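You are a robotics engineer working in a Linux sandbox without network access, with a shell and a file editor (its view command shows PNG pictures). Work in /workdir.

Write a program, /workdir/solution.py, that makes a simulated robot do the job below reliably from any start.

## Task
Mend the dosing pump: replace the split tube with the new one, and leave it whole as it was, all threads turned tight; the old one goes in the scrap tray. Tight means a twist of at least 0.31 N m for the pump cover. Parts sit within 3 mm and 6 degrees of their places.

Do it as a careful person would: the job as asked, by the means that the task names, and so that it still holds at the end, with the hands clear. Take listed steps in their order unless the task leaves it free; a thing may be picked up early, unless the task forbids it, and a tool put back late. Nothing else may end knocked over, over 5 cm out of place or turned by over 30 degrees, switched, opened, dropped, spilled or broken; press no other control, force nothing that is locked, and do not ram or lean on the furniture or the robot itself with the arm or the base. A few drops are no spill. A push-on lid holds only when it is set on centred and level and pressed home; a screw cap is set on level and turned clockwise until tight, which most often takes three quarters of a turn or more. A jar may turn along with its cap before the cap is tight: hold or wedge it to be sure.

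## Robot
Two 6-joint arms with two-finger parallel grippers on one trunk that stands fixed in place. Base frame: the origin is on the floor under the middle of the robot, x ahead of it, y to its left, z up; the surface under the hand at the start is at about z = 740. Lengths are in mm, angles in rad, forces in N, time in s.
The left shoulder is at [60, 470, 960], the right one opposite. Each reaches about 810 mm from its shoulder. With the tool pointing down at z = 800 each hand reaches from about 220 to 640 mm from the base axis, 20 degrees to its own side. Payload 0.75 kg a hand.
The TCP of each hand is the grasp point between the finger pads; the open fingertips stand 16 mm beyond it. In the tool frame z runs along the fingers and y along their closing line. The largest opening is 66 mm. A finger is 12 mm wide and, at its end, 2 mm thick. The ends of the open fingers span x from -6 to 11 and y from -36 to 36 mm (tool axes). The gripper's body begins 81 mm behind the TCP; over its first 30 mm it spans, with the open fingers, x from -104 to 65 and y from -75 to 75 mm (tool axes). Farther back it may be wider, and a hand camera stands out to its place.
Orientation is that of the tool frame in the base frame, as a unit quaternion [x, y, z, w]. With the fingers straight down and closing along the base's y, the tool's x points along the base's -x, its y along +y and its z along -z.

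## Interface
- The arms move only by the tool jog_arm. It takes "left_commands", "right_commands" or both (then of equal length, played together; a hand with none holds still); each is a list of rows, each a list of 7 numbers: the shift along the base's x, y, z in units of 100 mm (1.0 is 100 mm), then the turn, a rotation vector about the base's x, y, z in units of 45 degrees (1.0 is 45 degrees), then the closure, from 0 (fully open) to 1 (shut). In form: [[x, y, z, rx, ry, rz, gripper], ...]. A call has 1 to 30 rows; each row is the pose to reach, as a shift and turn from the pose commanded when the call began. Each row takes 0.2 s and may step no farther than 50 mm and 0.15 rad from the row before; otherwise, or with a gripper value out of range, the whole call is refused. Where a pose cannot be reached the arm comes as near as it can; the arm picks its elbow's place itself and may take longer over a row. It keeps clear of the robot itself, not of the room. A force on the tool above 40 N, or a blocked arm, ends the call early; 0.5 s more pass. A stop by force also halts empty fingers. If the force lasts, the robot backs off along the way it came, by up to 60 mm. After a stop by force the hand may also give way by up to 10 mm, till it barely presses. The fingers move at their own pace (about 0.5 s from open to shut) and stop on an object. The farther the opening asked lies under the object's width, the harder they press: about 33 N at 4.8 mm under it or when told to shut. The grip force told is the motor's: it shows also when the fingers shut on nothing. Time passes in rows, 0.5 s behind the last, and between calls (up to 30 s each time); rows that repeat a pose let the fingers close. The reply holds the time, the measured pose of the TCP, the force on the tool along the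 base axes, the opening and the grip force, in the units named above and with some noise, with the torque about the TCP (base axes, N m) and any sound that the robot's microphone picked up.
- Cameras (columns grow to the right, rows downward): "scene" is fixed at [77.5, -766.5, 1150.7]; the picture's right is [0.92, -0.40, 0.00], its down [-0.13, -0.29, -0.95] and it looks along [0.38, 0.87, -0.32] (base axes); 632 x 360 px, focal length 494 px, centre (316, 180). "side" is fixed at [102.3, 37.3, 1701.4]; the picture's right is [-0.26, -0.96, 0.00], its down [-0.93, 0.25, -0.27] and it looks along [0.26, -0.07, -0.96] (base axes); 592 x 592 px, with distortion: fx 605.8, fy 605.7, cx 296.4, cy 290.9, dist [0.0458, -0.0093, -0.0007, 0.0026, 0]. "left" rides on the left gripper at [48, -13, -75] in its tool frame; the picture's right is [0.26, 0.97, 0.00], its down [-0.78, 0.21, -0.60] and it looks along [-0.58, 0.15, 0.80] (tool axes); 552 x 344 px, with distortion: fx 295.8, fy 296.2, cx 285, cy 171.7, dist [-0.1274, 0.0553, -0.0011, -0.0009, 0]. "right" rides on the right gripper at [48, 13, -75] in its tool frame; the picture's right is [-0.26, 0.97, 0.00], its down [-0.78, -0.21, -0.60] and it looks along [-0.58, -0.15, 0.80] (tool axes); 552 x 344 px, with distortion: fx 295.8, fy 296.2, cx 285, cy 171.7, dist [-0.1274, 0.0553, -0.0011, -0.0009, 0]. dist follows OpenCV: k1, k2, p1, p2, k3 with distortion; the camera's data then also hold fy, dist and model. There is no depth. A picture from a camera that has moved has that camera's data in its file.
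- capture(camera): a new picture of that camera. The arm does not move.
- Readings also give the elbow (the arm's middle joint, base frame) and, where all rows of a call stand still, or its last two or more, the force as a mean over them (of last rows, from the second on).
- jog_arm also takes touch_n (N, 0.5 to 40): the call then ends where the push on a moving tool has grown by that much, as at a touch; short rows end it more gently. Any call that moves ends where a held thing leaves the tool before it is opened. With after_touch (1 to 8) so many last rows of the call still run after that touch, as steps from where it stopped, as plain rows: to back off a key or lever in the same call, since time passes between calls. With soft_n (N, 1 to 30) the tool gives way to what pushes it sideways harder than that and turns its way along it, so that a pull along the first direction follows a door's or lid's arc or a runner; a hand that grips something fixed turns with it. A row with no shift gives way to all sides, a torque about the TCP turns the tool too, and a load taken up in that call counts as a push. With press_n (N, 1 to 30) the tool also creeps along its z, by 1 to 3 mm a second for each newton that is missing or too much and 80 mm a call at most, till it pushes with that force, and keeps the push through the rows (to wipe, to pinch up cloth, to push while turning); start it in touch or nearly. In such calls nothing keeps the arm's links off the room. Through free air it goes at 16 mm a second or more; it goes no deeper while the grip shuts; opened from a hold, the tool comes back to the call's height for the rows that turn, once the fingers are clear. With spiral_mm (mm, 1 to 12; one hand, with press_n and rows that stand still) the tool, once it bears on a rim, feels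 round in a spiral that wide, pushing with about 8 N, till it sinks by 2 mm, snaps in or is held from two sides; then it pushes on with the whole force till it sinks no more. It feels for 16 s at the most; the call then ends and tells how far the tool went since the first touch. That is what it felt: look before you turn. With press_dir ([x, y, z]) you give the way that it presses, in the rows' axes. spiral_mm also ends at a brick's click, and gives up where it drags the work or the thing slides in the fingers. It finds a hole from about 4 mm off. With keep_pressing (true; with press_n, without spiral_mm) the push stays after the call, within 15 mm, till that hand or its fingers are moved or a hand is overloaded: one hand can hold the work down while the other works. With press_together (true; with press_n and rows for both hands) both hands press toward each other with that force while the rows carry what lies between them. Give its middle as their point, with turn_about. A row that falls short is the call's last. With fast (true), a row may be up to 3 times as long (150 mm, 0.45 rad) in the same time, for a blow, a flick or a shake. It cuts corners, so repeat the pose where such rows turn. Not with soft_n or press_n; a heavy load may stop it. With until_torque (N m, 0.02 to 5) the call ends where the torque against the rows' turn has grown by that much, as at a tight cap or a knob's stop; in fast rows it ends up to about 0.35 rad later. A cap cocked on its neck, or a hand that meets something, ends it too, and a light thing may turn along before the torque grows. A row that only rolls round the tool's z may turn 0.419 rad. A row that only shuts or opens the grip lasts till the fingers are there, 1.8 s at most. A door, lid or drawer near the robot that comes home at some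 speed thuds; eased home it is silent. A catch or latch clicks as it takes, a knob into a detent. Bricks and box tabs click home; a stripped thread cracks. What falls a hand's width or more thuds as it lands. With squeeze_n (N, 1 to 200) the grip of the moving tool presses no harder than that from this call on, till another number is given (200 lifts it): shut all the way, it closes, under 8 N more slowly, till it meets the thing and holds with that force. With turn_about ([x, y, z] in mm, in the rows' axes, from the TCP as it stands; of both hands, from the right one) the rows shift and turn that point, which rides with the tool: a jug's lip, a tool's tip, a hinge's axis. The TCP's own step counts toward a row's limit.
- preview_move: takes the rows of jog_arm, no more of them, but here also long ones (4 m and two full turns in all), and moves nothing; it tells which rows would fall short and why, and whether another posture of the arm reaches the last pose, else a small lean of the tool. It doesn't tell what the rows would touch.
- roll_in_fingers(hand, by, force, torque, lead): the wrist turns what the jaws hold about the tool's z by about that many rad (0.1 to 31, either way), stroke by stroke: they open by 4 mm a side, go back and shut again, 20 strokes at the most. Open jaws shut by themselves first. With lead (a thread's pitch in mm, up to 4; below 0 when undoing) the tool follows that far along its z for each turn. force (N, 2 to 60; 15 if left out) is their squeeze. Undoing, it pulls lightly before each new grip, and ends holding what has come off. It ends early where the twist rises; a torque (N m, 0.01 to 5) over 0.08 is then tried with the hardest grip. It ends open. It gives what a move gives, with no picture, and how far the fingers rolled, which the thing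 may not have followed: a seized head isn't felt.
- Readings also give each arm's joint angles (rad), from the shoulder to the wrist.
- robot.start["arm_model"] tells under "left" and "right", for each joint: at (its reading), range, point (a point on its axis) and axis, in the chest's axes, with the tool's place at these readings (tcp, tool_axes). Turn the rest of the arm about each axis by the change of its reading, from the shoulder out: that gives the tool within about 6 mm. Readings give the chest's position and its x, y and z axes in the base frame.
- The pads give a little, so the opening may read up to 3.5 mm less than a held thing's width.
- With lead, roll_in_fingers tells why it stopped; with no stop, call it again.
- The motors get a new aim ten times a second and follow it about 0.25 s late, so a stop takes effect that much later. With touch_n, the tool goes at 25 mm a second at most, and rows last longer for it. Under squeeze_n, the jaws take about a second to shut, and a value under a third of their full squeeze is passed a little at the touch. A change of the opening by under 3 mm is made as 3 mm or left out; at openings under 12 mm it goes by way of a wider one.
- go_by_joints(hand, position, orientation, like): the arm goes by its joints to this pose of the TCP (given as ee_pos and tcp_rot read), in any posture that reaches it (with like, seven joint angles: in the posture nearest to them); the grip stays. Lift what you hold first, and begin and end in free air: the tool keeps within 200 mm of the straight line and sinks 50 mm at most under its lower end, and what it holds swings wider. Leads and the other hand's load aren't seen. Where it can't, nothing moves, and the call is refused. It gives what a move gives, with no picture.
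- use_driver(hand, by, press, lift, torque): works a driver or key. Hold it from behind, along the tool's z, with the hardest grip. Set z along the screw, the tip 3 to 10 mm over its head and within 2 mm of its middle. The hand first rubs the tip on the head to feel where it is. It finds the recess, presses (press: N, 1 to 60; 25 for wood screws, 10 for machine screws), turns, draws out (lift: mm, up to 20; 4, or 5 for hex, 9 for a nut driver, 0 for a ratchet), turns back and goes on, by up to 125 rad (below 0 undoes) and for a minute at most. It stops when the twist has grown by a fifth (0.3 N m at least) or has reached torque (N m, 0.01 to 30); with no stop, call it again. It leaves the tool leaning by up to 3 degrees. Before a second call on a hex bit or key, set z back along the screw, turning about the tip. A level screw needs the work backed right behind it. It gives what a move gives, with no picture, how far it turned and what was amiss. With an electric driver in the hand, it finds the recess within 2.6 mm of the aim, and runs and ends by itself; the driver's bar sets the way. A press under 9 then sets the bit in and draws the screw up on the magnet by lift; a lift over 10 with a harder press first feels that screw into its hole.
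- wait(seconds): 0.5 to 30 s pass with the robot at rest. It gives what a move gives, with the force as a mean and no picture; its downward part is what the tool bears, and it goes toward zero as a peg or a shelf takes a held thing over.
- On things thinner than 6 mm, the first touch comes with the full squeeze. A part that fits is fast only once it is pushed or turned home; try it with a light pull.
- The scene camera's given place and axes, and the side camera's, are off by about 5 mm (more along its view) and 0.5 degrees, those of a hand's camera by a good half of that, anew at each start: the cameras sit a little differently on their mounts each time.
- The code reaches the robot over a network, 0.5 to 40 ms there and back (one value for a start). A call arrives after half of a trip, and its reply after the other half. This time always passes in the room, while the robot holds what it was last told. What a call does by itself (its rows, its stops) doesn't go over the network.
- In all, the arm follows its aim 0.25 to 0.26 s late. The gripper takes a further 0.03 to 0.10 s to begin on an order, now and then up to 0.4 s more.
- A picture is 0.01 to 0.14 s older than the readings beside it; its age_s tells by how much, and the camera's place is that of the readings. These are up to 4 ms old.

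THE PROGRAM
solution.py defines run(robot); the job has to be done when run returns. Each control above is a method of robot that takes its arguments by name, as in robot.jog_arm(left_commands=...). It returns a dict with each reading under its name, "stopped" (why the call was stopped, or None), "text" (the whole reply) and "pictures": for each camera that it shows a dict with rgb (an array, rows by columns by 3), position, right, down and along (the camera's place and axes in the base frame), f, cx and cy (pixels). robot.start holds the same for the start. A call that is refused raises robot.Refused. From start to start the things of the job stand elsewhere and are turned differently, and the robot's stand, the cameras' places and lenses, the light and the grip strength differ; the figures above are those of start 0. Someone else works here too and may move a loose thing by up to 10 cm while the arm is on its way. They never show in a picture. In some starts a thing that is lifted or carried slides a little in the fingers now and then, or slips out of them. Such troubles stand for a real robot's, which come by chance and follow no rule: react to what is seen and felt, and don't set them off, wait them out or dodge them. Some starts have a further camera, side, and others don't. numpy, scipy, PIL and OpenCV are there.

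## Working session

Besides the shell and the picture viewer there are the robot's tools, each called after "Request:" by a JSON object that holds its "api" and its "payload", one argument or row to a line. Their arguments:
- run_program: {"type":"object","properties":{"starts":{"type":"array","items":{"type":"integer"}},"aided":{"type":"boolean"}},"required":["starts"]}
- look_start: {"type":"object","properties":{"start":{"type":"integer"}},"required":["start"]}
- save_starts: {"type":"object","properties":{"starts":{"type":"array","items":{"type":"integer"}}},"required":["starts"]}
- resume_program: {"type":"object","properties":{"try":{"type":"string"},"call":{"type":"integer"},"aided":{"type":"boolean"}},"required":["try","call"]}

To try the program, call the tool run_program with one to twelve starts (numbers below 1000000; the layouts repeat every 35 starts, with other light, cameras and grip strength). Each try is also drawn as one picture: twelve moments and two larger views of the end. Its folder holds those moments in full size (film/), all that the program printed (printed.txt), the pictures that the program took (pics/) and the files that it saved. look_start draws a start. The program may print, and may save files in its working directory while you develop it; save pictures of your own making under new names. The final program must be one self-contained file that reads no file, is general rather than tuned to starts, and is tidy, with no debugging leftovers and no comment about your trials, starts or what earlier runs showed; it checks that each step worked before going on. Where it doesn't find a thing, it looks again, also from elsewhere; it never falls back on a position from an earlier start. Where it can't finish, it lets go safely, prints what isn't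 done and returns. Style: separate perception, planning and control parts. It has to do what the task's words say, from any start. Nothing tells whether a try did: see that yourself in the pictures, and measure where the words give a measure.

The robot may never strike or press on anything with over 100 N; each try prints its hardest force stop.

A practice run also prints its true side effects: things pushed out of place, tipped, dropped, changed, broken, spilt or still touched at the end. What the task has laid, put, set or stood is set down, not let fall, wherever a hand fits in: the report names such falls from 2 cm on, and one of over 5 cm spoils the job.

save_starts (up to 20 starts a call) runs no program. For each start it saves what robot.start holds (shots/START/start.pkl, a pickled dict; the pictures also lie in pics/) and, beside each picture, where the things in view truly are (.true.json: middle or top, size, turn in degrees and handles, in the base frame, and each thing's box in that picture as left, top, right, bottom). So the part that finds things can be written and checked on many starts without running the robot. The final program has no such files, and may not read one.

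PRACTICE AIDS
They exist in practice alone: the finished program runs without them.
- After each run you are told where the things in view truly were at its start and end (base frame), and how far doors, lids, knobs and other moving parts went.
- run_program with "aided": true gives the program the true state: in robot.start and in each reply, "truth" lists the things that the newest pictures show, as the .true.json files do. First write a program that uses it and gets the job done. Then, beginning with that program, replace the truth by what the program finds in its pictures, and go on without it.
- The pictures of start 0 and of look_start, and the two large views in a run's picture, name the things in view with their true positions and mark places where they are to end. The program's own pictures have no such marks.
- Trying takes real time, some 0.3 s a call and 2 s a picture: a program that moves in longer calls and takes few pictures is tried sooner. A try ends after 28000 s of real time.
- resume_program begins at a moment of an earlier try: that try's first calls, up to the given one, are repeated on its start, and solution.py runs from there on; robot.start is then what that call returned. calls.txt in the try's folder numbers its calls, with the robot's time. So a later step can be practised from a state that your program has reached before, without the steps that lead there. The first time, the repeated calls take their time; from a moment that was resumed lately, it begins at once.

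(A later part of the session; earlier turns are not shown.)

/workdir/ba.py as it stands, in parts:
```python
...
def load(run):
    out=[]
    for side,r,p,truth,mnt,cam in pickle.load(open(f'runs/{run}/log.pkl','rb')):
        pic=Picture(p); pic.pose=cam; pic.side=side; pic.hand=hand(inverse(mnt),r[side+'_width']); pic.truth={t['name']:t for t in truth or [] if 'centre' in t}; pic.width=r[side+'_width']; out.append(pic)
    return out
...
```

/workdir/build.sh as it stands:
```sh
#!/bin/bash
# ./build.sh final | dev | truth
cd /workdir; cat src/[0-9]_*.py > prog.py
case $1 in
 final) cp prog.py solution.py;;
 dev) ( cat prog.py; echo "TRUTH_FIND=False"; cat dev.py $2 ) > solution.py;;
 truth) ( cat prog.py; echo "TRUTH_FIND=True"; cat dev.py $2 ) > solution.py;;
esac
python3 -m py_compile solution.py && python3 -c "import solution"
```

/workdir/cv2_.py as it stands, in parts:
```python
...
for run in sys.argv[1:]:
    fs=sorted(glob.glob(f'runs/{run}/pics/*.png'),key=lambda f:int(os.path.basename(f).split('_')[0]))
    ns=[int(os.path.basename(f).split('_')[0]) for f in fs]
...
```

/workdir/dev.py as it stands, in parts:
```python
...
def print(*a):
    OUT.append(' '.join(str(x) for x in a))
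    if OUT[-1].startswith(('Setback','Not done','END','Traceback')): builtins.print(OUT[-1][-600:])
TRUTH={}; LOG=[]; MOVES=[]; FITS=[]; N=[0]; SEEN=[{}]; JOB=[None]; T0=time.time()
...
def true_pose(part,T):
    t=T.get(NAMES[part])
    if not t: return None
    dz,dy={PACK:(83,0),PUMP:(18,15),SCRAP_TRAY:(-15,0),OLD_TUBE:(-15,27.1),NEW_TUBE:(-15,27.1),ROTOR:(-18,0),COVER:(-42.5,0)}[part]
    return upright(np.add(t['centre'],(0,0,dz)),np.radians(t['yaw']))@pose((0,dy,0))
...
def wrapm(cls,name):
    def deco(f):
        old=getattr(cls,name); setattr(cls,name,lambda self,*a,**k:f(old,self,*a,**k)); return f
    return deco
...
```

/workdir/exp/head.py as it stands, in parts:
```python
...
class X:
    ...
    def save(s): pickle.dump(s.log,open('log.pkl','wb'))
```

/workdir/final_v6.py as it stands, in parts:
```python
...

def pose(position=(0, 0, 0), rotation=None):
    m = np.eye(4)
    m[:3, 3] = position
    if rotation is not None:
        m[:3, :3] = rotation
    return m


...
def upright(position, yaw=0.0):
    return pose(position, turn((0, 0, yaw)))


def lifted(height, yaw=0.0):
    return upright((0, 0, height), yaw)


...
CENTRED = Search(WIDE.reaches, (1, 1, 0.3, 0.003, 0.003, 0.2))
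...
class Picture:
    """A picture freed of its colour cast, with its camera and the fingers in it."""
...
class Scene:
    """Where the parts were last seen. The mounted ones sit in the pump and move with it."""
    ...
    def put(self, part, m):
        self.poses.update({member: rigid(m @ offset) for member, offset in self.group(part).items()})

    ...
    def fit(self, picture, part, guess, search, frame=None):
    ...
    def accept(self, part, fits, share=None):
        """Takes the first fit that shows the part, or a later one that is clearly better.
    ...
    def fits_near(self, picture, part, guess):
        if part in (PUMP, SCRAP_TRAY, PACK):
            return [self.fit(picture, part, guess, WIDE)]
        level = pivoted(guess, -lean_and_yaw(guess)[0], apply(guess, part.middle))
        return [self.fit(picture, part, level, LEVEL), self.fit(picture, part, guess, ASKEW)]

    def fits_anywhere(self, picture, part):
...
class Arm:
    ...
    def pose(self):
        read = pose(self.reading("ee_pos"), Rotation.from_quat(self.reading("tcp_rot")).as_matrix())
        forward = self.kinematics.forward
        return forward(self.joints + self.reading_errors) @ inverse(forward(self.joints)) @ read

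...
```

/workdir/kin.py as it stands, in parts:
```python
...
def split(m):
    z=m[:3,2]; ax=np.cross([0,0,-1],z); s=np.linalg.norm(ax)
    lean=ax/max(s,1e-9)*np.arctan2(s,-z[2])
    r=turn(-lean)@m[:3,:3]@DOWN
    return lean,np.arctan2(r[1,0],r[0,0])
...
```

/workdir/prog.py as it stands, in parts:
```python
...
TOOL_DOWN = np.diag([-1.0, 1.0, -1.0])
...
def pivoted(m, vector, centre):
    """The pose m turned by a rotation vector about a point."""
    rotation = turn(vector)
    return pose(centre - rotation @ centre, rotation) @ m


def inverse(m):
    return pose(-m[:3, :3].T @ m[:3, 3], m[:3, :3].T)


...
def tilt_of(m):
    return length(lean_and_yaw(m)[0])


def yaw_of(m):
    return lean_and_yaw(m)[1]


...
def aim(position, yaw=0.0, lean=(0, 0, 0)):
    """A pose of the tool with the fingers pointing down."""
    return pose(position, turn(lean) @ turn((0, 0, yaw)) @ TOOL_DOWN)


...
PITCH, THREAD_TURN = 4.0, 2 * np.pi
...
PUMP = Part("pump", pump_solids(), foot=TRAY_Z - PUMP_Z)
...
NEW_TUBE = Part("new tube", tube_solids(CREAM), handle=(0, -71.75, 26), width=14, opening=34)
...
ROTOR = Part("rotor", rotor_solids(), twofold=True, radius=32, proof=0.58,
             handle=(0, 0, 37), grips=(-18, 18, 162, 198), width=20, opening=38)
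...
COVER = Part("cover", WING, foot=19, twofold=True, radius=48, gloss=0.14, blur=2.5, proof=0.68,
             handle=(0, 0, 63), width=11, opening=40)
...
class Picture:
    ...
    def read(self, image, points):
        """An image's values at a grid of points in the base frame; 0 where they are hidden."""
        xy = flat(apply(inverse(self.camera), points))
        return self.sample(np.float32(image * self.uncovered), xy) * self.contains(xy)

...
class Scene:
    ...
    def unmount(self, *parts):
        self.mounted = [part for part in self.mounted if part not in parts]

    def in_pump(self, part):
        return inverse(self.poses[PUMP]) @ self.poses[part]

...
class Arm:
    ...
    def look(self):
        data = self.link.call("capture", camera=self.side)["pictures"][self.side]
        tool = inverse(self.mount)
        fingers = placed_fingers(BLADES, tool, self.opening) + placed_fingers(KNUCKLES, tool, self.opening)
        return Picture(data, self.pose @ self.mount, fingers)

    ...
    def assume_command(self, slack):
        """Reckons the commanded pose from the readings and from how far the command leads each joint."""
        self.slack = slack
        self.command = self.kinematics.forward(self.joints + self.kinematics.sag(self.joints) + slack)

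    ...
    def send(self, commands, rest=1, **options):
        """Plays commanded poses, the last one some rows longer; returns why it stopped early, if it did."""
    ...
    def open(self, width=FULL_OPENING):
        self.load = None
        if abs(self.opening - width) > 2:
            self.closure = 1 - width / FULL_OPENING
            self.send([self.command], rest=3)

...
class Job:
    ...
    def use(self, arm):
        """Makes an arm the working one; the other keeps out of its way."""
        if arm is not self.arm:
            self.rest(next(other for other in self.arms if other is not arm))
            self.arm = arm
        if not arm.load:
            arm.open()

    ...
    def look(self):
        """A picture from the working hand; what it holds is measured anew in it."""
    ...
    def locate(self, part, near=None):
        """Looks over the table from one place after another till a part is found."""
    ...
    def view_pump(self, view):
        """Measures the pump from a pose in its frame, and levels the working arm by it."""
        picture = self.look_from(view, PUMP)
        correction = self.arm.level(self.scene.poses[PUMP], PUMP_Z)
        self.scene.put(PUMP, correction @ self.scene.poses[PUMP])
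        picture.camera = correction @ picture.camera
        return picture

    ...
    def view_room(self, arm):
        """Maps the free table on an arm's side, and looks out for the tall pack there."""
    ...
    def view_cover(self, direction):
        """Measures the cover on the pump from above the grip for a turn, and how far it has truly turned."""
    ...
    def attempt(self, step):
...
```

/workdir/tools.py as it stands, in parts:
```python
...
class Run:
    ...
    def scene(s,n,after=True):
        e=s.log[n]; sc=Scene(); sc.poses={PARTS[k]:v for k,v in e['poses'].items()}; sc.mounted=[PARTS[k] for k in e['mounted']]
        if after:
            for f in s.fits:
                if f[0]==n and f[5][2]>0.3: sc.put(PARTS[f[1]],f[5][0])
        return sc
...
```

```bash
cd /workdir && cat dev.py; echo ======; cat exp/res.py; ls shots | tr '\n' ' '; python3 -c "
import pickle,numpy as np
s=pickle.load(open('shots/199/start.pkl','rb'))
for k,v in s['arm_model']['right'].items(): print(k,v)
"
```

```text
# ======================= dev only =======================
import pickle, time, traceback
np.set_printoptions(suppress=True,precision=2,linewidth=200)
import builtins
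OUT=[]
def print(*a):
    OUT.append(' '.join(str(x) for x in a))
    if OUT[-1].startswith(('Setback','Not done','END','Traceback')): builtins.print(OUT[-1][-600:])
TRUTH={}; LOG=[]; MOVES=[]; FITS=[]; N=[0]; SEEN=[{}]; JOB=[None]; T0=time.time()
NAMES={PACK:'detergent pack',PUMP:'dosing pump',SCRAP_TRAY:'scrap tray',OLD_TUBE:'split tube',NEW_TUBE:'new tube',ROTOR:'pump rotor',COVER:'pump cover'}
def true_pose(part,T):
    t=T.get(NAMES[part])
    if not t: return None
    dz,dy={PACK:(83,0),PUMP:(18,15),SCRAP_TRAY:(-15,0),OLD_TUBE:(-15,27.1),NEW_TUBE:(-15,27.1),ROTOR:(-18,0),COVER:(-42.5,0)}[part]
    return upright(np.add(t['centre'],(0,0,dz)),np.radians(t['yaw']))@pose((0,dy,0))
def say(m):
    l,y=lean_and_yaw(m); return '(%.1f %.1f %.1f|%.1f %.1f %.1f)'%(*m[:3,3],*np.degrees([l[0],l[1],y]))
def saytool(m): return say(m@pose(rotation=TOOL_DOWN))
def tsay(part):
    t=SEEN[0].get(NAMES[part]); 
    return 'T'+say(true_pose(part,SEEN[0])).split('|')[0].replace('.0','')+'|t%d y%d)'%(t['tilt'],t['yaw']) if t else 'T-'
def trel(part):
    a,b=true_pose(PUMP,TRUTH),true_pose(part,TRUTH)
    if a is None or b is None: return ''
    r=inverse(a)@b; return 'T(%.0f %.0f %.0f|t%d y%.0f)'%(*r[:3,3],TRUTH[NAMES[part]]['tilt'],np.degrees(yaw_of(r)))
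def wrapm(cls,name):
    def deco(f):
        old=getattr(cls,name); setattr(cls,name,lambda self,*a,**k:f(old,self,*a,**k)); return f
    return deco
@wrapm(Link,'call')
def _(old,self,name,**k):
    r=old(self,name,**k); N[0]+=1
    if name=='capture':
        SEEN[0]={t['name']:t for t in r.get('truth',[]) if 'centre' in t}; TRUTH.update(SEEN[0])
    extra=[l for l in r['text'].split('\n') if l and not l.startswith(('left_','right_','chest','time_s','left joints','right joints','stopped','picture','truth','stops so far'))]
    if r.get('stopped'): print(f'[{N[0]}] STOP',r['stopped'][:60] if 'as much as was asked' in r['stopped'] and N[0]>70 else r['stopped'][:400])
    if extra and name!='capture': print(f'[{N[0]}] TEXT',extra)
    return r
@wrapm(Arm,'look')
def _(old,self):
    p=old(self); p.n=N[0]; j=JOB[0]
    LOG.append(dict(n=N[0],side=self.side,camera=p.camera,mount=self.mount,opening=self.opening,truth=SEEN[0],poses={k.name:v for k,v in j.scene.poses.items()},mounted=[k.name for k in j.scene.mounted],load=self.load and self.load.name,joints=self.joints,errors=self.reading_errors,data={k:v for k,v in self.link.readings['pictures'][self.side].items() if k!='rgb'}))
    return p
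@wrapm(Arm,'send')
def _(old,self,commands,rest=1,**k):
    a=(self.side,self.commanded_joints(),self.joints,self.slack.copy())
    try: return old(self,commands,rest,**k)
    finally: MOVES.append(a+(self.commanded_joints(),self.joints,self.link.readings['stopped'],len(commands),self.load and self.load.name,N[0],self.reading('ft_force'),self.reading('moment'),self.kinematics.sag(self.joints)-self.kinematics.sag(a[2])))
def show(arm,tag):
    print(f'[{N[0]}] {tag} {arm.side[0]}',saytool(arm.pose),'s%d'%arm.kinematics.span(arm.pose),'F',*np.round(arm.reading('ft_force')).astype(int),'M',*arm.reading('moment'),'tw%.2f'%arm.twist,'w',arm.opening)
@wrapm(Arm,'settle')
def _(old,self,goal,tol,tries=5):
    n=N[0]; old(self,goal,tol,tries); g=self.kinematics.within_reach(goal)
    print('   settle',N[0]-n,'tol',tol,(g[:3,3]-self.pose[:3,3]).round(1),np.degrees(length(rotvec(g@inverse(self.pose)))).round(1))
for _n in ('close_on','roll','lower','press'):
    @wrapm(Arm,_n)
    def _(old,self,*a,_n=_n,**k):
        r=old(self,*a,**k); show(self,_n); return r
@wrapm(Arm,'level')
def _(old,self,seen,h):
    r=old(self,seen,h); print('   level',self.side,(self.reading_errors*1000).round()); return r
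@wrapm(Scene,'fit')
def _(old,self,picture,part,guess,search,frame=None):
    f=old(self,picture,part,guess,search,frame); FITS.append((picture.n,part.name,guess,search and tuple(search),frame,tuple(f)))
    if search is HUNG: print('      hung %.2f/%d c%.2f'%(f.share,f.edges,f.colour),say(inverse(self.poses[PUMP])@f.pose))
    return f
VERBOSE=[True]
@wrapm(Job,'offset_in_pump')
def _(old,self,part):
    VERBOSE[0]=False; n=len(FITS)
    try: r=old(self,part)
    finally: VERBOSE[0]=True
    print(f'[{N[0]}] rel {part.name}',say(r),trel(part),*['%.2f'%f[5][2] for f in FITS[n:]],'F',*np.round(self.arm.reading('ft_force')).astype(int)); return r
@wrapm(Scene,'hangs_on_rotor')
def _(old,self,*a):
    r=old(self,*a); print('   hangs',r,'rotor',say(self.in_pump(ROTOR)),trel(ROTOR),'tube',trel(OLD_TUBE)); return r
@wrapm(Scene,'fits_anywhere')
def _(old,self,picture,part):
    v=VERBOSE[0]; VERBOSE[0]=False; r=old(self,picture,part); VERBOSE[0]=v
    if part is not PACK: print(f'   anywhere{picture.n} {part.name}',*['%.2f/%d c%.2f %s'%(f.share,f.edges,f.colour,say(f.pose)) for f in sorted(r,key=lambda f:-f.share)[:2]],tsay(part))
    return r
@wrapm(Scene,'accept')
def _(old,self,part,fits,**k):
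    r=old(self,part,fits,**k)
    if (VERBOSE[0] or not r) and (r or part is not PACK): print(f'   fit{N[0]} {part.name}',*['%.2f/%d c%.2f'%(f.share,f.edges,f.colour) for f in fits[:3]],say(self.poses[part]) if r else 'NOT SEEN',tsay(part))
    return r
_spot=plan_spot
def plan_spot(arm,scene,room,*a):
    r=_spot(arm,scene,room,*a); print('   spot',r,r is not None and 'room %.0f'%room[np.unravel_index(length(TABLE_GRID-r).argmin(),room.shape)]); return r
_plan=plan_hold
def plan_hold(arms,scene,part,target,former):
    c=_plan(arms,scene,part,target,former); arm,hold,h=c; print('   plan',part.name,arm.side,saytool(hold),'half' if h else '',[int(arm.kinematics.span(p@hold)) for p in (scene.poses[part]@lifted(0,h),target) if p is not None]); return c
_carry=plan_carry
def plan_carry(arm,scene,goal):
    r=_carry(arm,scene,goal); print('   carry',*[m[:3,3].round().astype(int) for m in [arm.pose]+r]); return r
def run(robot):
    try:
        JOB[0]=Job(robot); print('mounts',[a.mount[:3,3] for a in JOB[0].arms]); JOB[0].run()
    except Exception: print(traceback.format_exc())
    finally:
        pickle.dump(dict(log=LOG,moves=MOVES,fits=FITS),open('log.pkl','wb')); print('END',N[0],'calls',JOB[0].arms[0].link.readings['time_s'],'s; cpu',round(time.process_time()),*[p.name+trel(p) for p in (NEW_TUBE,ROTOR)])
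        open('dev.txt','w').write('\n'.join(OUT)+'\n')
======
def resumed(robot,run,n,start,load=None):
    class Fake: pass
    f=Fake(); f.start=pickle.load(open(f'/workdir/shots/{start}/start.pkl','rb'))
    j=JOB[0]=Job(f); link=j.arms[0].link; link.robot=robot; link.readings.update(robot.start); N[0]=n
    log=pickle.load(open(f'/workdir/runs/{run}/log.pkl','rb'))['log']; e=min((x for x in log if x['n']>n),key=lambda x:x['n'])
    P={p.name:p for p in NAMES}
    j.scene.poses={P[k]:v for k,v in e['poses'].items()}; j.scene.mounted=[P[k] for k in e['mounted']]
    for a in j.arms:
        x=[x for x in log if x['side']==a.side and x['n']<=n]
        if x: a.reading_errors=x[-1]['errors']
        a.assume_command(np.zeros(6)); a.closure=1-a.opening/66
        if a.side==e['side']: j.arm=a
    return j
def guarded(f):
    def run(robot):
        try: f(robot)
        except Exception: print(traceback.format_exc())
        finally:
            pickle.dump(dict(log=LOG,moves=MOVES,fits=FITS),open('log.pkl','wb')); open('dev.txt','w').write('\n'.join(OUT)+'\n')
    return run
0 1 10 11 113 118 12 13 14 15 16 168 17 18 19 199 2 20 209 21 211 22 23 24 25 26 27 28 29 3 30 31 32 33 34 35 36 37 38 39 4 5 6 7 8 9 at [0.9697, 0.57509, 0.0, 0.99397, -0.00209, 1.59767, 0.96115]
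range [[-3.05433, 3.05433], [-1.81514, 1.22173], [0.0, 0.0], [0.03491, 3.10669], [-3.05433, 3.05433], [-1.8326, 2.19911], [-3.05433, 3.05433]]
point [[60.0, -470.0, -48.1], [60.0, -470.0, 0.0], [60.0, -470.0, 0.0], [180.5, -294.2, 219.3], [293.6, -129.2, 219.7], [350.2, -46.8, 219.8], [348.9, -49.1, 115.1]]
axis [[0.0, 0.0, 1.0], [-0.8248, 0.5655, 0.0], [0.0, 0.0, 0.0], [-0.8248, 0.5655, 0.0], [0.5655, 0.8248, 0.0016], [-0.8248, 0.5655, -0.002], [-0.0126, -0.022, -0.9997]]
slides [False, False, False, False, False, False, False]
tcp [347.7, -51.2, 20.1]
tool_axes [[-0.9999, -0.0077, 0.012], [-0.0079, 0.9997, -0.0219], [-0.0118, -0.022, -0.9997]]
```

Request:
{"api": "save_starts", "payload": {
  "starts": [215,221,224,225,228,230,231,234]
}}

```text
shots/215: start.pkl, pics/000_scene.true.json, pics/000_right.true.json, pics/000_left.true.json, pics/000_side.true.json
shots/221: start.pkl, pics/000_scene.true.json, pics/000_right.true.json, pics/000_left.true.json, pics/000_side.true.json
shots/224: start.pkl, pics/000_scene.true.json, pics/000_right.true.json, pics/000_left.true.json, pics/000_side.true.json
shots/225: start.pkl, pics/000_scene.true.json, pics/000_right.true.json, pics/000_left.true.json, pics/000_side.true.json
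shots/228: start.pkl, pics/000_scene.true.json, pics/000_right.true.json, pics/000_left.true.json, pics/000_side.true.json
shots/230: start.pkl, pics/000_scene.true.json, pics/000_right.true.json, pics/000_left.true.json, pics/000_side.true.json
shots/231: start.pkl, pics/000_scene.true.json, pics/000_right.true.json, pics/000_left.true.json, pics/000_side.true.json
shots/234: start.pkl, pics/000_scene.true.json, pics/000_right.true.json, pics/000_left.true.json, pics/000_side.true.json
```

```bash
cd /workdir && cat > exp/y1.py <<'EOF'
exec(open('/workdir/exp/res.py').read())
ENDS={494:228,545:224,552:231,535:225,496:234}
def boot(robot,start,mounted):
    class Fake: pass
    f=Fake(); f.start=pickle.load(open(f'/workdir/shots/{start}/start.pkl','rb'))
    j=JOB[0]=Job(f); link=j.arms[0].link; link.robot=robot; link.readings.update(robot.start)
    for a in j.arms:
        a.assume_command(np.zeros(6)); a.closure=1-a.opening/66
    j.scene.mounted=mounted
    return j
def ty(j,look=True):
    if look: j.arm.look()
    r=inverse(true_pose(PUMP,TRUTH))@true_pose(COVER,TRUTH)
    return '%.0f/z%.0f'%(np.degrees(yaw_of(r)),r[2,3])
LINE=[]
@wrapm(Job,'turn_cover')
def _(old,self,angle,**k):
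    a=ty(self); r=old(self,angle,**k); LINE.append('turn %s>%s%s w%.0f'%(a,ty(self),'S tw%.2f'%self.arm.twist if r else '',np.degrees(self.wound))); return r
@wrapm(Job,'pull_tight')
def _(old,self,f):
    n=N[0]; r=old(self,f); LINE.append('tight n%d fr%.2f tw%.2f %s'%(N[0]-n,f,self.arm.twist,ty(self))); return r
@wrapm(Job,'install')
def _(old,self,p):
    old(self,p); LINE.append('| set %s seen %.1f'%(ty(self,False),np.degrees(yaw_of(self.scene.in_pump(COVER)))))
@guarded
def run(robot):
    start=ENDS[min(ENDS,key=lambda t:abs(t-robot.start['time_s']))]
    j=boot(robot,start,[NEW_TUBE,ROTOR,COVER]); poses=j.scene.poses
    j.locate(PUMP, near=np.array([430, 0]))
    for arm in sorted(j.arms, key=lambda arm: arm is not j.arm):
        j.use(arm); x, y, _ = poses[PUMP][:3, 3]
        j.view_pump(inverse(poses[PUMP]) @ aim((x - 70, y + 95 * arm.kinematics.outward, 980)))
    for k in range(6):
        LINE.clear(); j.wound=THREAD_TURN; j.scene.unmount(COVER)
        j.attempt(j.close_cover)
        j.view_cover(-1)
        builtins.print(start,*LINE,'END',ty(j,False),'seen %.1f'%np.degrees(yaw_of(j.scene.in_pump(COVER))),sep='; ')
EOF
./build.sh dev exp/y1.py; tail -1 runs/073_start228/calls.txt; tail -1 runs/073_start224/calls.txt
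```

```text
344 494.1 s jog_arm
391 545.3 s jog_arm
```

Request:
{"api": "resume_program", "payload": {
  "try": "073_start228",
  "call": 344,
  "aided": true
}}

```text
start 228: the program ran to its end; ended at 1702 s after 811 calls; force stops 0; side effects: none; picture: runs/075_start228/film.png
truly, at the start (base frame, mm): dosing pump middle [421.0, 28.0, 789.0], turned -70.0 degrees; new tube middle [393.0, 169.0, 760.0], turned -93.0 degrees; pump rotor middle [436.0, 33.0, 825.0], turned -70.0 degrees; pump cover middle [436.0, 33.0, 849.0], turned -70.0 degrees; split tube middle [410.0, 24.0, 822.0], turned -70.0 degrees; scrap tray top [432.0, -141.0, 749.0], turned -93.0 degrees; scrap tray middle [432.0, -141.0, 760.0], turned -93.0 degrees; service tray middle [451.0, 6.0, 748.0], turned -93.0 degrees; blue coupling middle [411.0, -391.0, 748.0], turned 0.0 degrees; red coupling middle [497.0, -381.0, 748.0], turned 0.0 degrees
truly, at the end (base frame, mm): dosing pump middle [424.0, 27.0, 789.0], turned -70.0 degrees; new tube middle [414.0, 23.0, 822.0], turned -69.0 degrees; pump rotor middle [438.0, 32.0, 825.0], turned -70.0 degrees; pump cover middle [438.0, 32.0, 850.0], turned -67.0 degrees; split tube middle [437.0, -148.0, 764.0], turned -94.0 degrees; scrap tray top [434.0, -144.0, 749.0], turned -93.0 degrees; service tray middle [453.0, 3.0, 748.0], turned -93.0 degrees; scrap tray middle [434.0, -144.0, 760.0], turned -93.0 degrees; blue coupling middle [411.0, -391.0, 748.0], turned 0.0 degrees; red coupling middle [368.0, -501.0, 748.0], turned 0.0 degrees; black plug middle [325.0, -533.0, 748.0], turned 180.0 degrees; pump leaflet middle [773.0, 93.0, 873.0], turned -83.0 degrees; red coupling middle [497.0,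 -381.0, 748.0], turned 0.0 degrees; detergent pack middle [614.0, -404.0, 822.0], turned -90.0 degrees; rinse aid pack middle [614.0, -505.0, 822.0], turned -90.0 degrees; blue hose middle [412.0, -625.0, 744.0]
228; turn -10/z0>-170/z2 w170; turn -170/z2>-69/z4 w69; turn -70/z4>34/z8 w-35; | set -7/z4 seen -7.5; turn -7/z4>33/z0 w320; turn 33/z0>7/z0S tw-0.30 w346; tight n5 fr0.10 tw0.56 4/z0; END; 4/z0; seen 4.2
228; turn 4/z0>-171/z2 w175; turn -170/z2>-64/z4 w69; turn -64/z4>38/z4 w-33; | set -7/z4 seen -6.8; turn -7/z4>34/z0 w320; turn 34/z0>8/z0S tw-0.30 w347; tight n6 fr0.14 tw0.58 5/z0; END; 5/z0; seen 5.5
228; turn 5/z0>-170/z2 w175; turn -170/z2>-65/z4 w69; turn -66/z4>37/z4 w-34; | set -10/z4 seen -10.7; turn -10/z4>34/z0 w315; turn 34/z0>2/z0S tw-0.13 w348; tight n2 fr0.10 tw0.55 2/z0; END; 2/z0; seen 1.9
228; turn 2/z0>-170/z2 w172; turn -170/z2>-67/z4 w69; turn -68/z4>35/z4 w-34; | set -7/z4 seen -7.8; turn -7/z4>33/z0 w319; turn 33/z0>6/z0S tw-0.21 w347; tight n4 fr0.12 tw0.59 4/z0; END; 4/z0; seen 4.3
228; turn 4/z0>-170/z2 w174; turn -169/z2>-64/z4 w69; turn -65/z4>37/z4 w-33; | set -8/z4 seen -8.6; turn -8/z4>33/z0 w319; turn 33/z0>3/z0S tw-0.23 w349; tight n3 fr0.11 tw0.61 3/z0; END; 3/z0; seen 3.1
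228; turn 3/z0>-170/z2 w173; turn -169/z2>-66/z4 w69; turn -66/z4>37/z8 w-34; | set -7/z4 seen -7.4; turn -7/z4>33/z0 w319; turn 33/z0>6/z0S tw-0.31 w347; tight n6 fr0.12 tw0.60 3/z0; END; 3/z0; seen 3.6
```

Request:
{"api": "resume_program", "payload": {
  "try": "073_start231",
  "call": 391,
  "aided": true
}}

```text
start 231: the program ran to its end; ended at 1565 s after 725 calls; force stops 0; side effects: none; picture: runs/076_start231/film.png
truly, at the start (base frame, mm): dosing pump middle [387.0, 2.0, 789.0], turned -84.0 degrees; new tube middle [345.0, 160.0, 760.0], turned -92.0 degrees; pump rotor middle [402.0, 4.0, 825.0], turned -84.0 degrees; pump cover middle [402.0, 4.0, 849.0], turned -84.0 degrees; split tube middle [375.0, 1.0, 822.0], turned -84.0 degrees; scrap tray top [390.0, -150.0, 749.0], turned -92.0 degrees; scrap tray middle [390.0, -150.0, 760.0], turned -92.0 degrees; service tray middle [406.0, -3.0, 748.0], turned -92.0 degrees; blue coupling middle [361.0, -391.0, 748.0], turned 0.0 degrees
truly, at the end (base frame, mm): dosing pump middle [388.0, -9.0, 789.0], turned -90.0 degrees; new tube middle [378.0, -9.0, 822.0], turned -90.0 degrees; pump rotor middle [404.0, -9.0, 825.0], turned -91.0 degrees; pump cover middle [403.0, -9.0, 850.0], turned -91.0 degrees; split tube middle [393.0, -152.0, 764.0], turned -93.0 degrees; scrap tray top [391.0, -150.0, 749.0], turned -92.0 degrees; service tray middle [408.0, -2.0, 748.0], turned -92.0 degrees; scrap tray middle [391.0, -150.0, 760.0], turned -92.0 degrees; pump leaflet middle [713.0, 58.0, 873.0], turned -102.0 degrees; red coupling middle [447.0, -381.0, 748.0], turned 0.0 degrees; detergent pack middle [564.0, -404.0, 822.0], turned -90.0 degrees
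231; turn -10/z0>-70/z4 w69; turn -70/z4>35/z10 w-34; | set -6/z4 seen -6.2; turn -6/z4>149/z2 w205; turn 149/z2>1/z0S tw0.12 w359; tight n1 fr0.05 tw0.52 1/z0; END; 1/z0; seen 1.4
231; turn 1/z0>-69/z4 w69; turn -69/z4>36/z4 w-34; | set -6/z4 seen -6.1; turn -6/z4>149/z2 w205; turn 148/z2>1/z0S tw0.11 w360; tight n2 fr0.06 tw0.65 1/z0; END; 1/z0; seen 1.1
231; turn 1/z0>-69/z4 w69; turn -69/z4>34/z8 w-34; | set -6/z4 seen -5.5; turn -6/z4>151/z2 w204; turn 151/z2>1/z0S tw0.11 w358; tight n2 fr0.09 tw0.63 1/z0; END; 1/z0; seen 1.1
231; turn 1/z0>-69/z4 w69; turn -69/z4>34/z8 w-34; | set -7/z4 seen -6.1; turn -7/z4>152/z2 w202; turn 152/z2>-1/z0S tw0.16 w364; tight n2 fr0.09 tw0.69 -1/z0; END; -1/z0; seen -0.9
231; turn -1/z0>-70/z4 w69; turn -70/z4>33/z6 w-34; | set -7/z4 seen -6.6; turn -7/z4>155/z2 w199; turn 155/z2>-1/z0S tw0.12 w364; tight n2 fr0.06 tw0.67 -1/z0; END; -1/z0; seen -0.8
231; turn -1/z0>-70/z4 w69; turn -71/z4>33/z4 w-34; | set -5/z4 seen -4.9; turn -5/z4>157/z2 w198; turn 157/z2>-1/z0S tw0.11 w362; tight n2 fr0.11 tw0.63 -1/z0; END; -1/z0; seen -0.2
```

Request:
{"api": "resume_program", "payload": {
  "try": "073_start225",
  "call": 359,
  "aided": true
}}

```text
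start 225: the program ran to its end; ended at 615 s after 38 calls; force stops 0; side effects: none; picture: runs/077_start225/film.png
truly, at the start (base frame, mm): dosing pump middle [501.0, -83.0, 789.0], turned -78.0 degrees; new tube middle [397.0, 52.0, 760.0], turned -90.0 degrees; pump rotor middle [515.0, -80.0, 825.0], turned -78.0 degrees; pump cover middle [515.0, -80.0, 849.0], turned -78.0 degrees; split tube middle [489.0, -86.0, 822.0], turned -78.0 degrees; scrap tray top [455.0, -255.0, 749.0], turned -90.0 degrees; scrap tray middle [455.0, -255.0, 760.0], turned -90.0 degrees; service tray middle [465.0, -107.0, 748.0], turned -90.0 degrees; blue coupling middle [411.0, -491.0, 748.0], turned 0.0 degrees; red coupling middle [497.0, -481.0, 748.0], turned 0.0 degrees
truly, at the end (base frame, mm): dosing pump middle [501.0, -84.0, 789.0], turned -80.0 degrees; new tube middle [491.0, -86.0, 822.0], turned -79.0 degrees; pump rotor middle [516.0, -82.0, 825.0], turned -80.0 degrees; pump cover middle [515.0, -82.0, 849.0], turned -87.0 degrees; split tube middle [454.0, -258.0, 764.0], turned -90.0 degrees; scrap tray top [455.0, -255.0, 749.0], turned -90.0 degrees; service tray middle [465.0, -107.0, 748.0], turned -90.0 degrees; scrap tray middle [455.0, -255.0, 760.0], turned -90.0 degrees; pump leaflet middle [774.0, -6.0, 873.0], turned -83.0 degrees; red coupling middle [497.0, -481.0, 748.0], turned 0.0 degrees; blue coupling middle [411.0, -491.0, 748.0], turned 0.0 degrees
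Traceback (most recent call last):
  File "<string>", line 16, in run
  File "solution.py", line 1865, in run
    j.view_pump(inverse(poses[PUMP]) @ aim((x - 70, y + 95 * arm.kinematics.outward, 980)))
    ~~~~~~~~~~~^^^^^^^^^^^^^^^^^^^^^^^^^^^^^^^^^^^^^^^^^^^^^^^^^^^^^^^^^^^^^^^^^^^^^^^^^^^^
  File "solution.py", line 1309, in view_pump
    picture = self.look_from(view, PUMP)
  File "solution.py", line 1305, in look_from
    raise Setback(f"the {part.name} does not stay in view")
<run_path>.Setback: the pump does not stay in view
```

```bash
cd /workdir && cut -c1-220 runs/077_start225/dev.txt | head -50; ls runs/077_start225/pics | grep png | tr '\n' ' '
```

```text
   anywhere4 pump 0.78/251 c0.50 (509.5 -94.1 800.8|0.0 1.7 -83.1) T(515.8 -81.4 807|t0 y-80)
   fit4 pump 0.78/251 c0.50 (509.5 -94.1 800.8|0.0 1.7 -83.1) T(515.8 -81.4 807|t0 y-80)
   fit6 pump 0.75/306 c0.59 (520.0 -85.2 805.3|0.6 3.0 -82.4) T(515.8 -81.4 807|t0 y-80)
   level right [  0.   2.  -0. -39. -38.   0.]
   anywhere9 pump T(515.8 -81.4 807|t0 y-80)
   fit9 pump 0.18/325 c0.10 NOT SEEN T(515.8 -81.4 807|t0 y-80)
   anywhere11 pump T(515.8 -81.4 807|t0 y-80)
   fit11 pump 0.15/311 c0.12 NOT SEEN T(515.8 -81.4 807|t0 y-80)
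   fit14 pump 0.76/379 c0.53 (536.8 -88.7 806.8|0.2 -0.7 -83.5) T(515.8 -81.4 807|t0 y-80)
   anywhere17 pump T(515.8 -81.4 807|t0 y-80)
   fit17 pump 0.16/322 c0.11 NOT SEEN T(515.8 -81.4 807|t0 y-80)
   anywhere19 pump T(515.8 -81.4 807|t0 y-80)
   fit19 pump 0.14/315 c0.14 NOT SEEN T(515.8 -81.4 807|t0 y-80)
   fit22 pump 0.78/373 c0.54 (536.8 -89.1 806.6|0.1 -0.6 -83.6) T(515.8 -81.4 807|t0 y-80)
   anywhere25 pump T(515.8 -81.4 807|t0 y-80)
   fit25 pump 0.15/317 c0.11 NOT SEEN T(515.8 -81.4 807|t0 y-80)
   anywhere27 pump T(515.8 -81.4 807|t0 y-80)
   fit27 pump 0.17/323 c0.14 NOT SEEN T(515.8 -81.4 807|t0 y-80)
   fit30 pump 0.76/376 c0.54 (537.3 -89.0 806.6|-0.1 -0.7 -83.5) T(515.8 -81.4 807|t0 y-80)
   anywhere33 pump T(515.8 -81.4 807|t0 y-80)
   fit33 pump 0.19/319 c0.09 NOT SEEN T(515.8 -81.4 807|t0 y-80)
   anywhere35 pump T(515.8 -81.4 807|t0 y-80)
   fit35 pump 0.14/313 c0.12 NOT SEEN T(515.8 -81.4 807|t0 y-80)
   fit38 pump 0.77/384 c0.54 (536.9 -88.6 806.7|0.1 -0.5 -83.5) T(515.8 -81.4 807|t0 y-80)
Traceback (most recent call last):
  File "<string>", line 16, in run
  File "solution.py", line 1865, in run
    j.view_pump(inverse(poses[PUMP]) @ aim((x - 70, y + 95 * arm.kinematics.outward, 980)))
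    ~~~~~~~~~~~^^^^^^^^^^^^^^^^^^^^^^^^^^^^^^^^^^^^^^^^^^^^^^^^^^^^^^^^^^^^^^^^^^^^^^^^^^^^
  File "solution.py", line 1309, in view_pump
    picture = self.look_from(view, PUMP)
  File "solution.py", line 1305, in look_from
    raise Setback(f"the {part.name} does not stay in view")
<run_path>.Setback: the pump does not stay in view

407_right.png 409_right.png 413_left.png 415_left.png 418_right.png 421_left.png 423_left.png 426_right.png 430_left.png 432_left.png 435_right.png 438_left.png 440_left.png 444_right.png 
```

```bash
cd /workdir && cat > mg.py <<'EOF'
import sys
from PIL import Image, ImageDraw
out,cols,*fs=sys.argv[1:]; cols=int(cols); W,H=552,344
im=Image.new('RGB',(W*cols,H*((len(fs)+cols-1)//cols)))
for i,f in enumerate(fs):
    p=Image.open(f).convert('RGB').resize((W,H)); ImageDraw.Draw(p).text((5,5),f[-40:],fill=(255,0,255)); im.paste(p,((i%cols)*W,(i//cols)*H))
im.save(out)
EOF
ls runs/073_start225/pics | grep left.png | head -4; python3 mg.py /tmp/a.png 3 runs/077_start225/pics/{413_left,415_left,418_right}.png $(ls runs/073_start225/pics/*left.png | head -3)
```

```text
000_left.png
010_left.png
013_left.png
021_left.png
```

View /tmp/a.png

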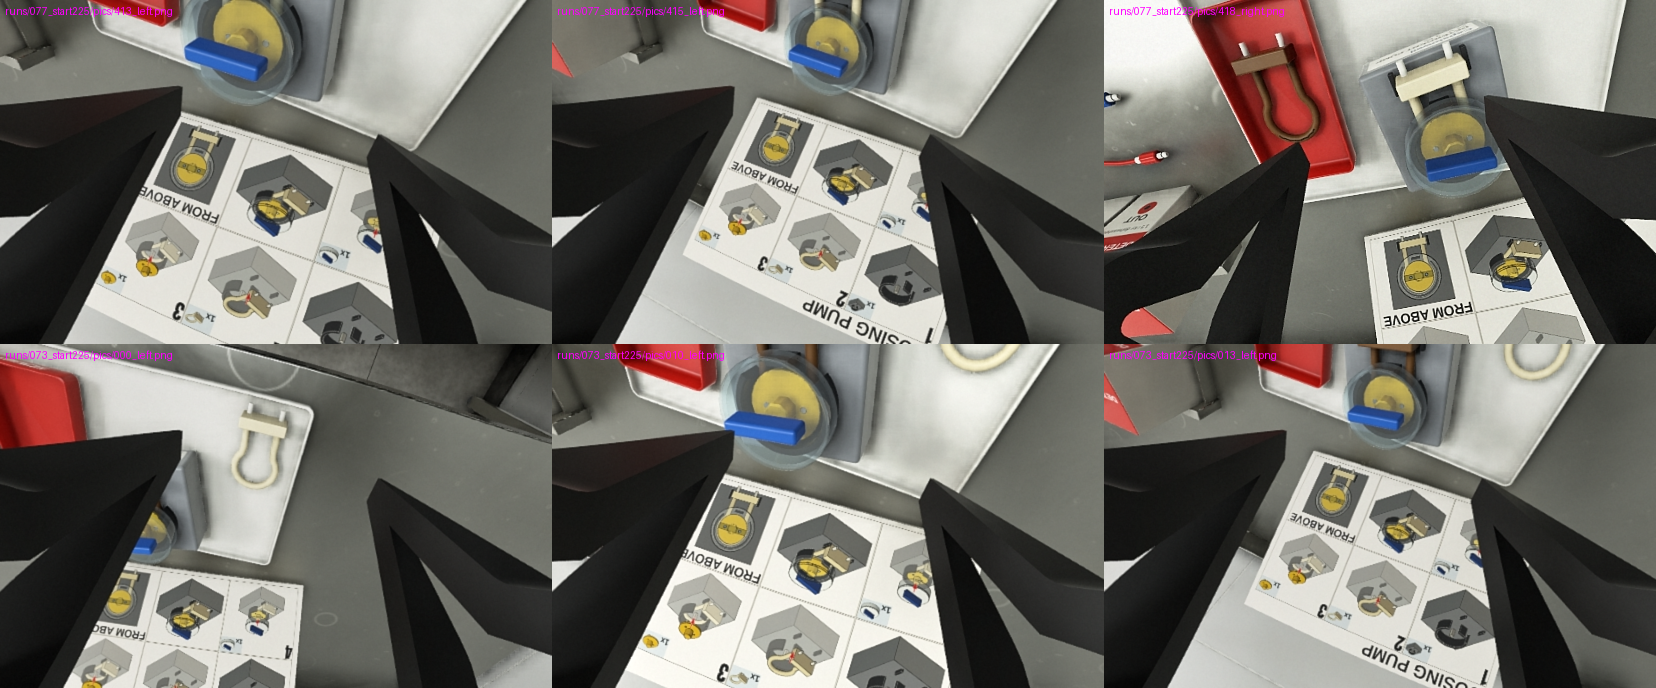

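```bash
cd /workdir && cat > cy.py <<'EOF'
import sys,glob,json,numpy as np
from PIL import Image
from final_v6 import *
def load(f):
    d=json.load(open(f[:-4]+'.json')); d['rgb']=np.array(Image.open(f).convert('RGB'))
    cam=pose(d['position'],Rotation.from_matrix(np.transpose([d['right'],d['down'],d['along']])).as_matrix())
    return Picture(d,cam,[])
for run,(x,y,yaw) in {'073_start228':(436,31,-70),'073_start231':(403,0,-82),'073_start225':(516,-82,-80),'073_start224':(444,22,-85)}.items():
    fs=sorted(glob.glob(f'runs/{run}/pics/*.png'))[-10:]
    out=[]
    for f in fs:
        p=load(f); sc=Scene(); sc.mounted=[NEW_TUBE,ROTOR,COVER]; sc.put(PUMP,upright((x,y,807),np.radians(yaw)))
        ok=sc.accept(PUMP,sc.fits_near(p,PUMP,sc.poses[PUMP])+sc.fits_anywhere(p,PUMP),share=0.3)
        fits=[sc.fit(p,COVER,sc.poses[PUMP]@lifted(4,a),CENTRED) for a in np.radians(range(-90,90,20))]
        b=max(fits,key=lambda f:f.share)
        out.append('%s:%s%.0f(%.2f)'%(f.split('/')[-1][:3],'' if ok else '?',np.degrees(yaw_of(inverse(sc.poses[PUMP])@b.pose)),b.share))
    print(run,*out)
EOF
python3 cy.py; python3 mg.py /tmp/a.png 3 $(ls runs/073_start228/pics/*.png | tail -9)
```

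```text
073_start228 314:?-90(0.00) 324:-11(0.21) 326:-16(0.23) 328:-7(0.91) 330:-7(1.00) 336:-7(1.00) 338:-7(1.00) 344:-7(1.00) 365:33(0.91) 370:33(0.91)
073_start231 360:6(0.23) 362:-19(0.15) 368:-6(0.58) 373:-7(0.85) 375:-7(0.97) 381:-7(0.98) 383:-7(1.00) 390:-7(0.95) 413:40(0.93) 418:40(0.90)
073_start225 330:?-90(0.00) 342:-0(0.43) 345:-21(0.14) 348:-8(0.91) 350:-7(1.00) 356:-7(1.00) 360:-7(1.00) 365:-5(1.00) 385:-45(1.00) 389:-45(0.93)
073_start224 370:1(0.49) 372:0(0.48) 377:-7(0.91) 381:-6(0.91) 383:-6(1.00) 389:-7(1.00) 391:-7(1.00) 397:-7(0.98) 415:47(0.91) 420:47(0.92)
```

View /tmp/a.png

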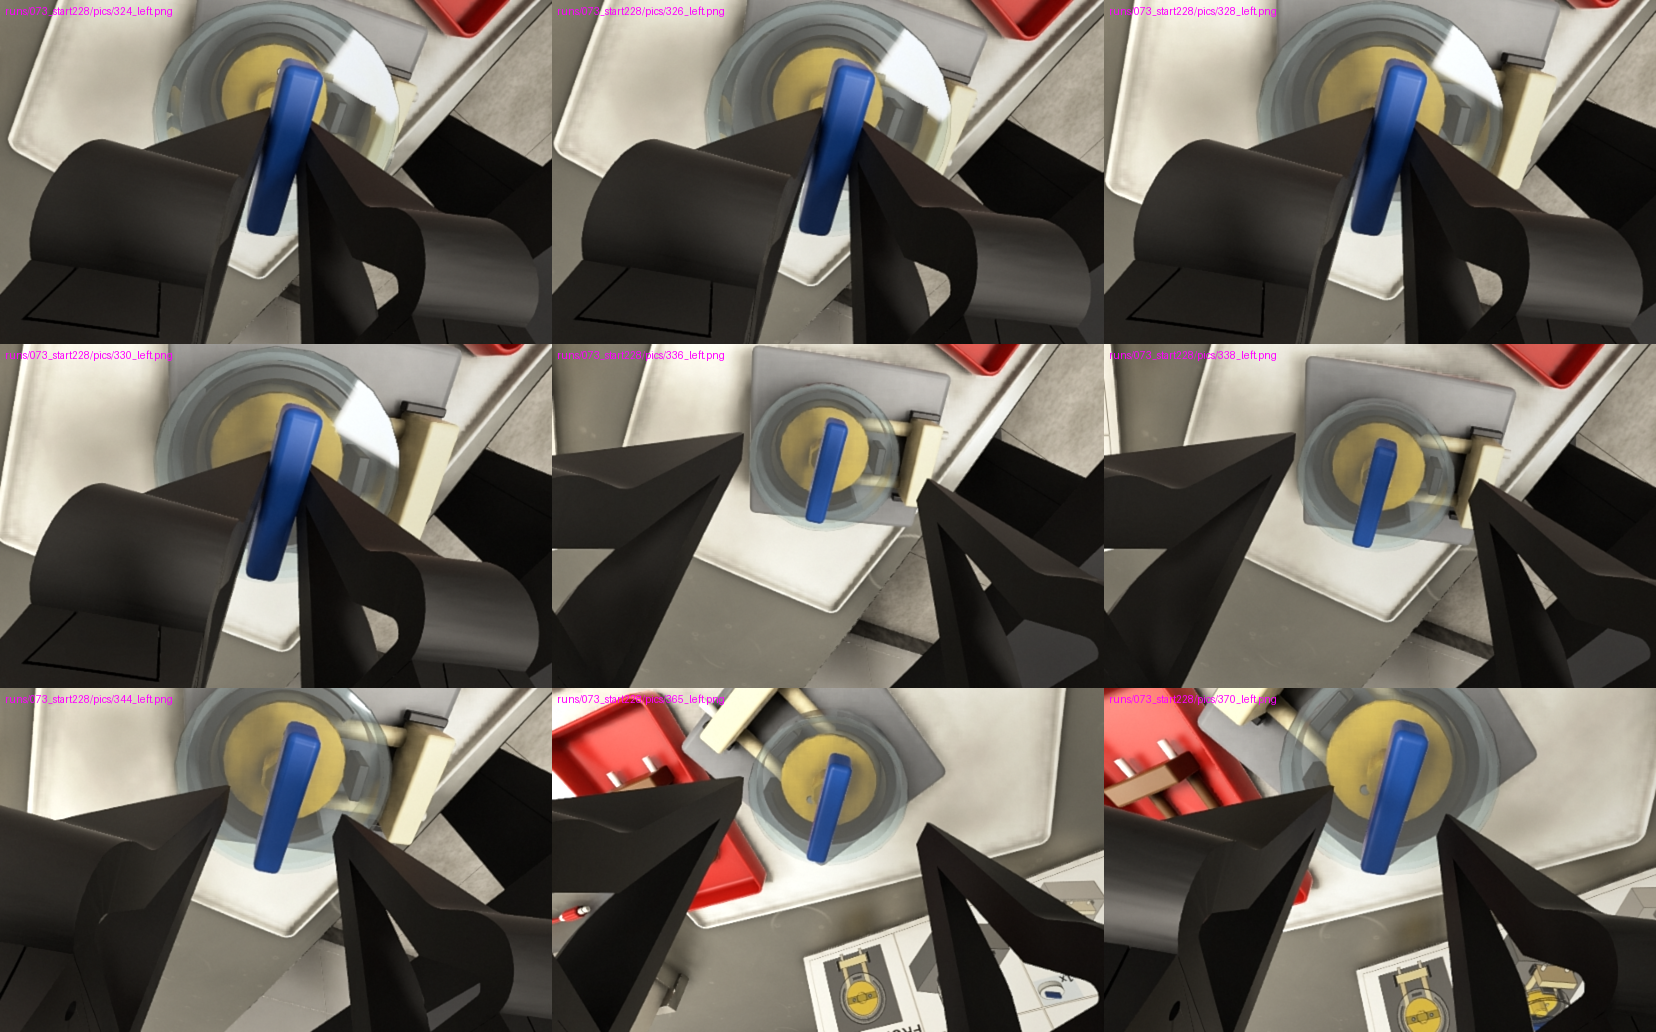

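```bash
cd /workdir && for s in 228 231 225; do grep capture runs/073_start$s/calls.txt | tail -6 | tr '\n' ';'; echo; done; for s in 215 221; do grep capture runs/072_start$s/calls.txt | tail -6 | tr '\n' ';'; echo; done; sed -n 300,330p runs/073_start228/calls.txt | tr '\n' ';'; echo; grep -n "capture" runs/073_start224/calls.txt | tail -4;  sed -n 348,375p runs/073_start224/calls.txt | tr '\n' ';'
```

```text
289 407.2 s capture;295 414.1 s capture;297 415.6 s capture;303 422.4 s capture;322 461.9 s capture;327 468.7 s capture;
333 460.8 s capture;339 468.1 s capture;341 471.0 s capture;347 477.6 s capture;369 519.0 s capture;374 525.8 s capture;
310 448.8 s capture;316 455.7 s capture;320 464.4 s capture;324 470.1 s capture;343 506.0 s capture;347 510.2 s capture;
272 381.5 s capture;279 389.4 s capture;282 396.9 s capture;288 404.9 s capture;306 445.4 s capture;312 451.9 s capture;
320 456.9 s capture;327 465.3 s capture;329 469.0 s capture;334 476.3 s capture;353 517.4 s capture;357 521.7 s capture;
300 420.1 s jog_arm;301 421.3 s jog_arm;302 422.4 s jog_arm;303 422.4 s capture;304 423.6 s jog_arm;305 424.7 s jog_arm;306 425.9 s jog_arm;307 427.7 s jog_arm;308 428.6 s jog_arm;309 429.5 s jog_arm;310 430.4 s jog_arm;311 431.4 s jog_arm;312 437.9 s jog_arm;313 443.6 s jog_arm;314 448.2 s jog_arm;315 449.7 s jog_arm;316 451.0 s jog_arm;317 452.6 s jog_arm;318 453.9 s jog_arm;319 459.6 s jog_arm;320 460.8 s jog_arm;321 461.9 s jog_arm;322 461.9 s capture;323 464.7 s jog_arm;324 466.3 s jog_arm;325 467.6 s jog_arm;326 468.7 s jog_arm;327 468.7 s capture;328 469.9 s jog_arm;329 471.0 s jog_arm;330 472.2 s jog_arm;
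348:348 472.9 s capture
354:354 479.6 s capture
371:371 516.4 s capture
376:376 521.8 s capture
348 472.9 s capture;349 474.2 s jog_arm;350 475.8 s jog_arm;351 477.3 s jog_arm;352 478.4 s jog_arm;353 479.6 s jog_arm;354 479.6 s capture;355 480.8 s jog_arm;356 481.9 s jog_arm;357 483.7 s jog_arm;358 484.6 s jog_arm;359 485.6 s jog_arm;360 491.7 s jog_arm;361 497.4 s jog_arm;362 501.4 s jog_arm;363 502.3 s jog_arm;364 503.9 s jog_arm;365 505.2 s jog_arm;366 506.8 s jog_arm;367 508.3 s jog_arm;368 514.1 s jog_arm;369 515.2 s jog_arm;370 516.4 s jog_arm;371 516.4 s capture;372 517.7 s jog_arm;373 519.3 s jog_arm;374 520.6 s jog_arm;375 521.8 s jog_arm;
```

```bash
cd /workdir && cat > exp/y2.py <<'EOF'
exec(open('/workdir/exp/res.py').read())
def ty(j,look=True):
    if look: j.arm.look()
    r=inverse(true_pose(PUMP,TRUTH))@true_pose(COVER,TRUTH)
    return '%.0f'%((np.degrees(yaw_of(r))+90)%180-90)
LINE=[]; V=[0]
@wrapm(Job,'lower_into_pump')
def _(old,self,p):
    old(self,p); arm=self.arm; c=self.scene.poses[PUMP][:3,3]
    LINE.append('on %s F%.0f lean%.0f'%(ty(self,False),arm.push,np.degrees(tilt_of(arm.pose@pose(rotation=TOOL_DOWN)))))
    if V[0]==1:
        arm.send([pivoted(arm.command,(0,0,-a),c) for a in np.linspace(0.06,0.42,7)]); self.wound=0.42
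    if V[0]==2:
        arm.send([pivoted(arm.command,(0,0,a),c) for a in (0.06,0.12)])
@wrapm(Job,'install')
def _(old,self,p):
    old(self,p); LINE.append('left %s'%ty(self,False))
@guarded
def run(robot):
    j=JOB[0]=Job(robot); j.attempt(j.survey)
    rooms={arm:j.view_room(arm) for arm in j.arms}
    j.view_room=lambda arm: rooms[arm]
    for k in range(6):
        LINE.clear(); V[0]=k%3; j.wound=THREAD_TURN
        j.attempt(j.remove_cover); j.attempt(j.close_cover)
        j.view_cover(-1)
        builtins.print('V%d'%V[0],*LINE,'END',ty(j,False))
EOF
./build.sh dev exp/y2.py
```

```text
(no output)
```

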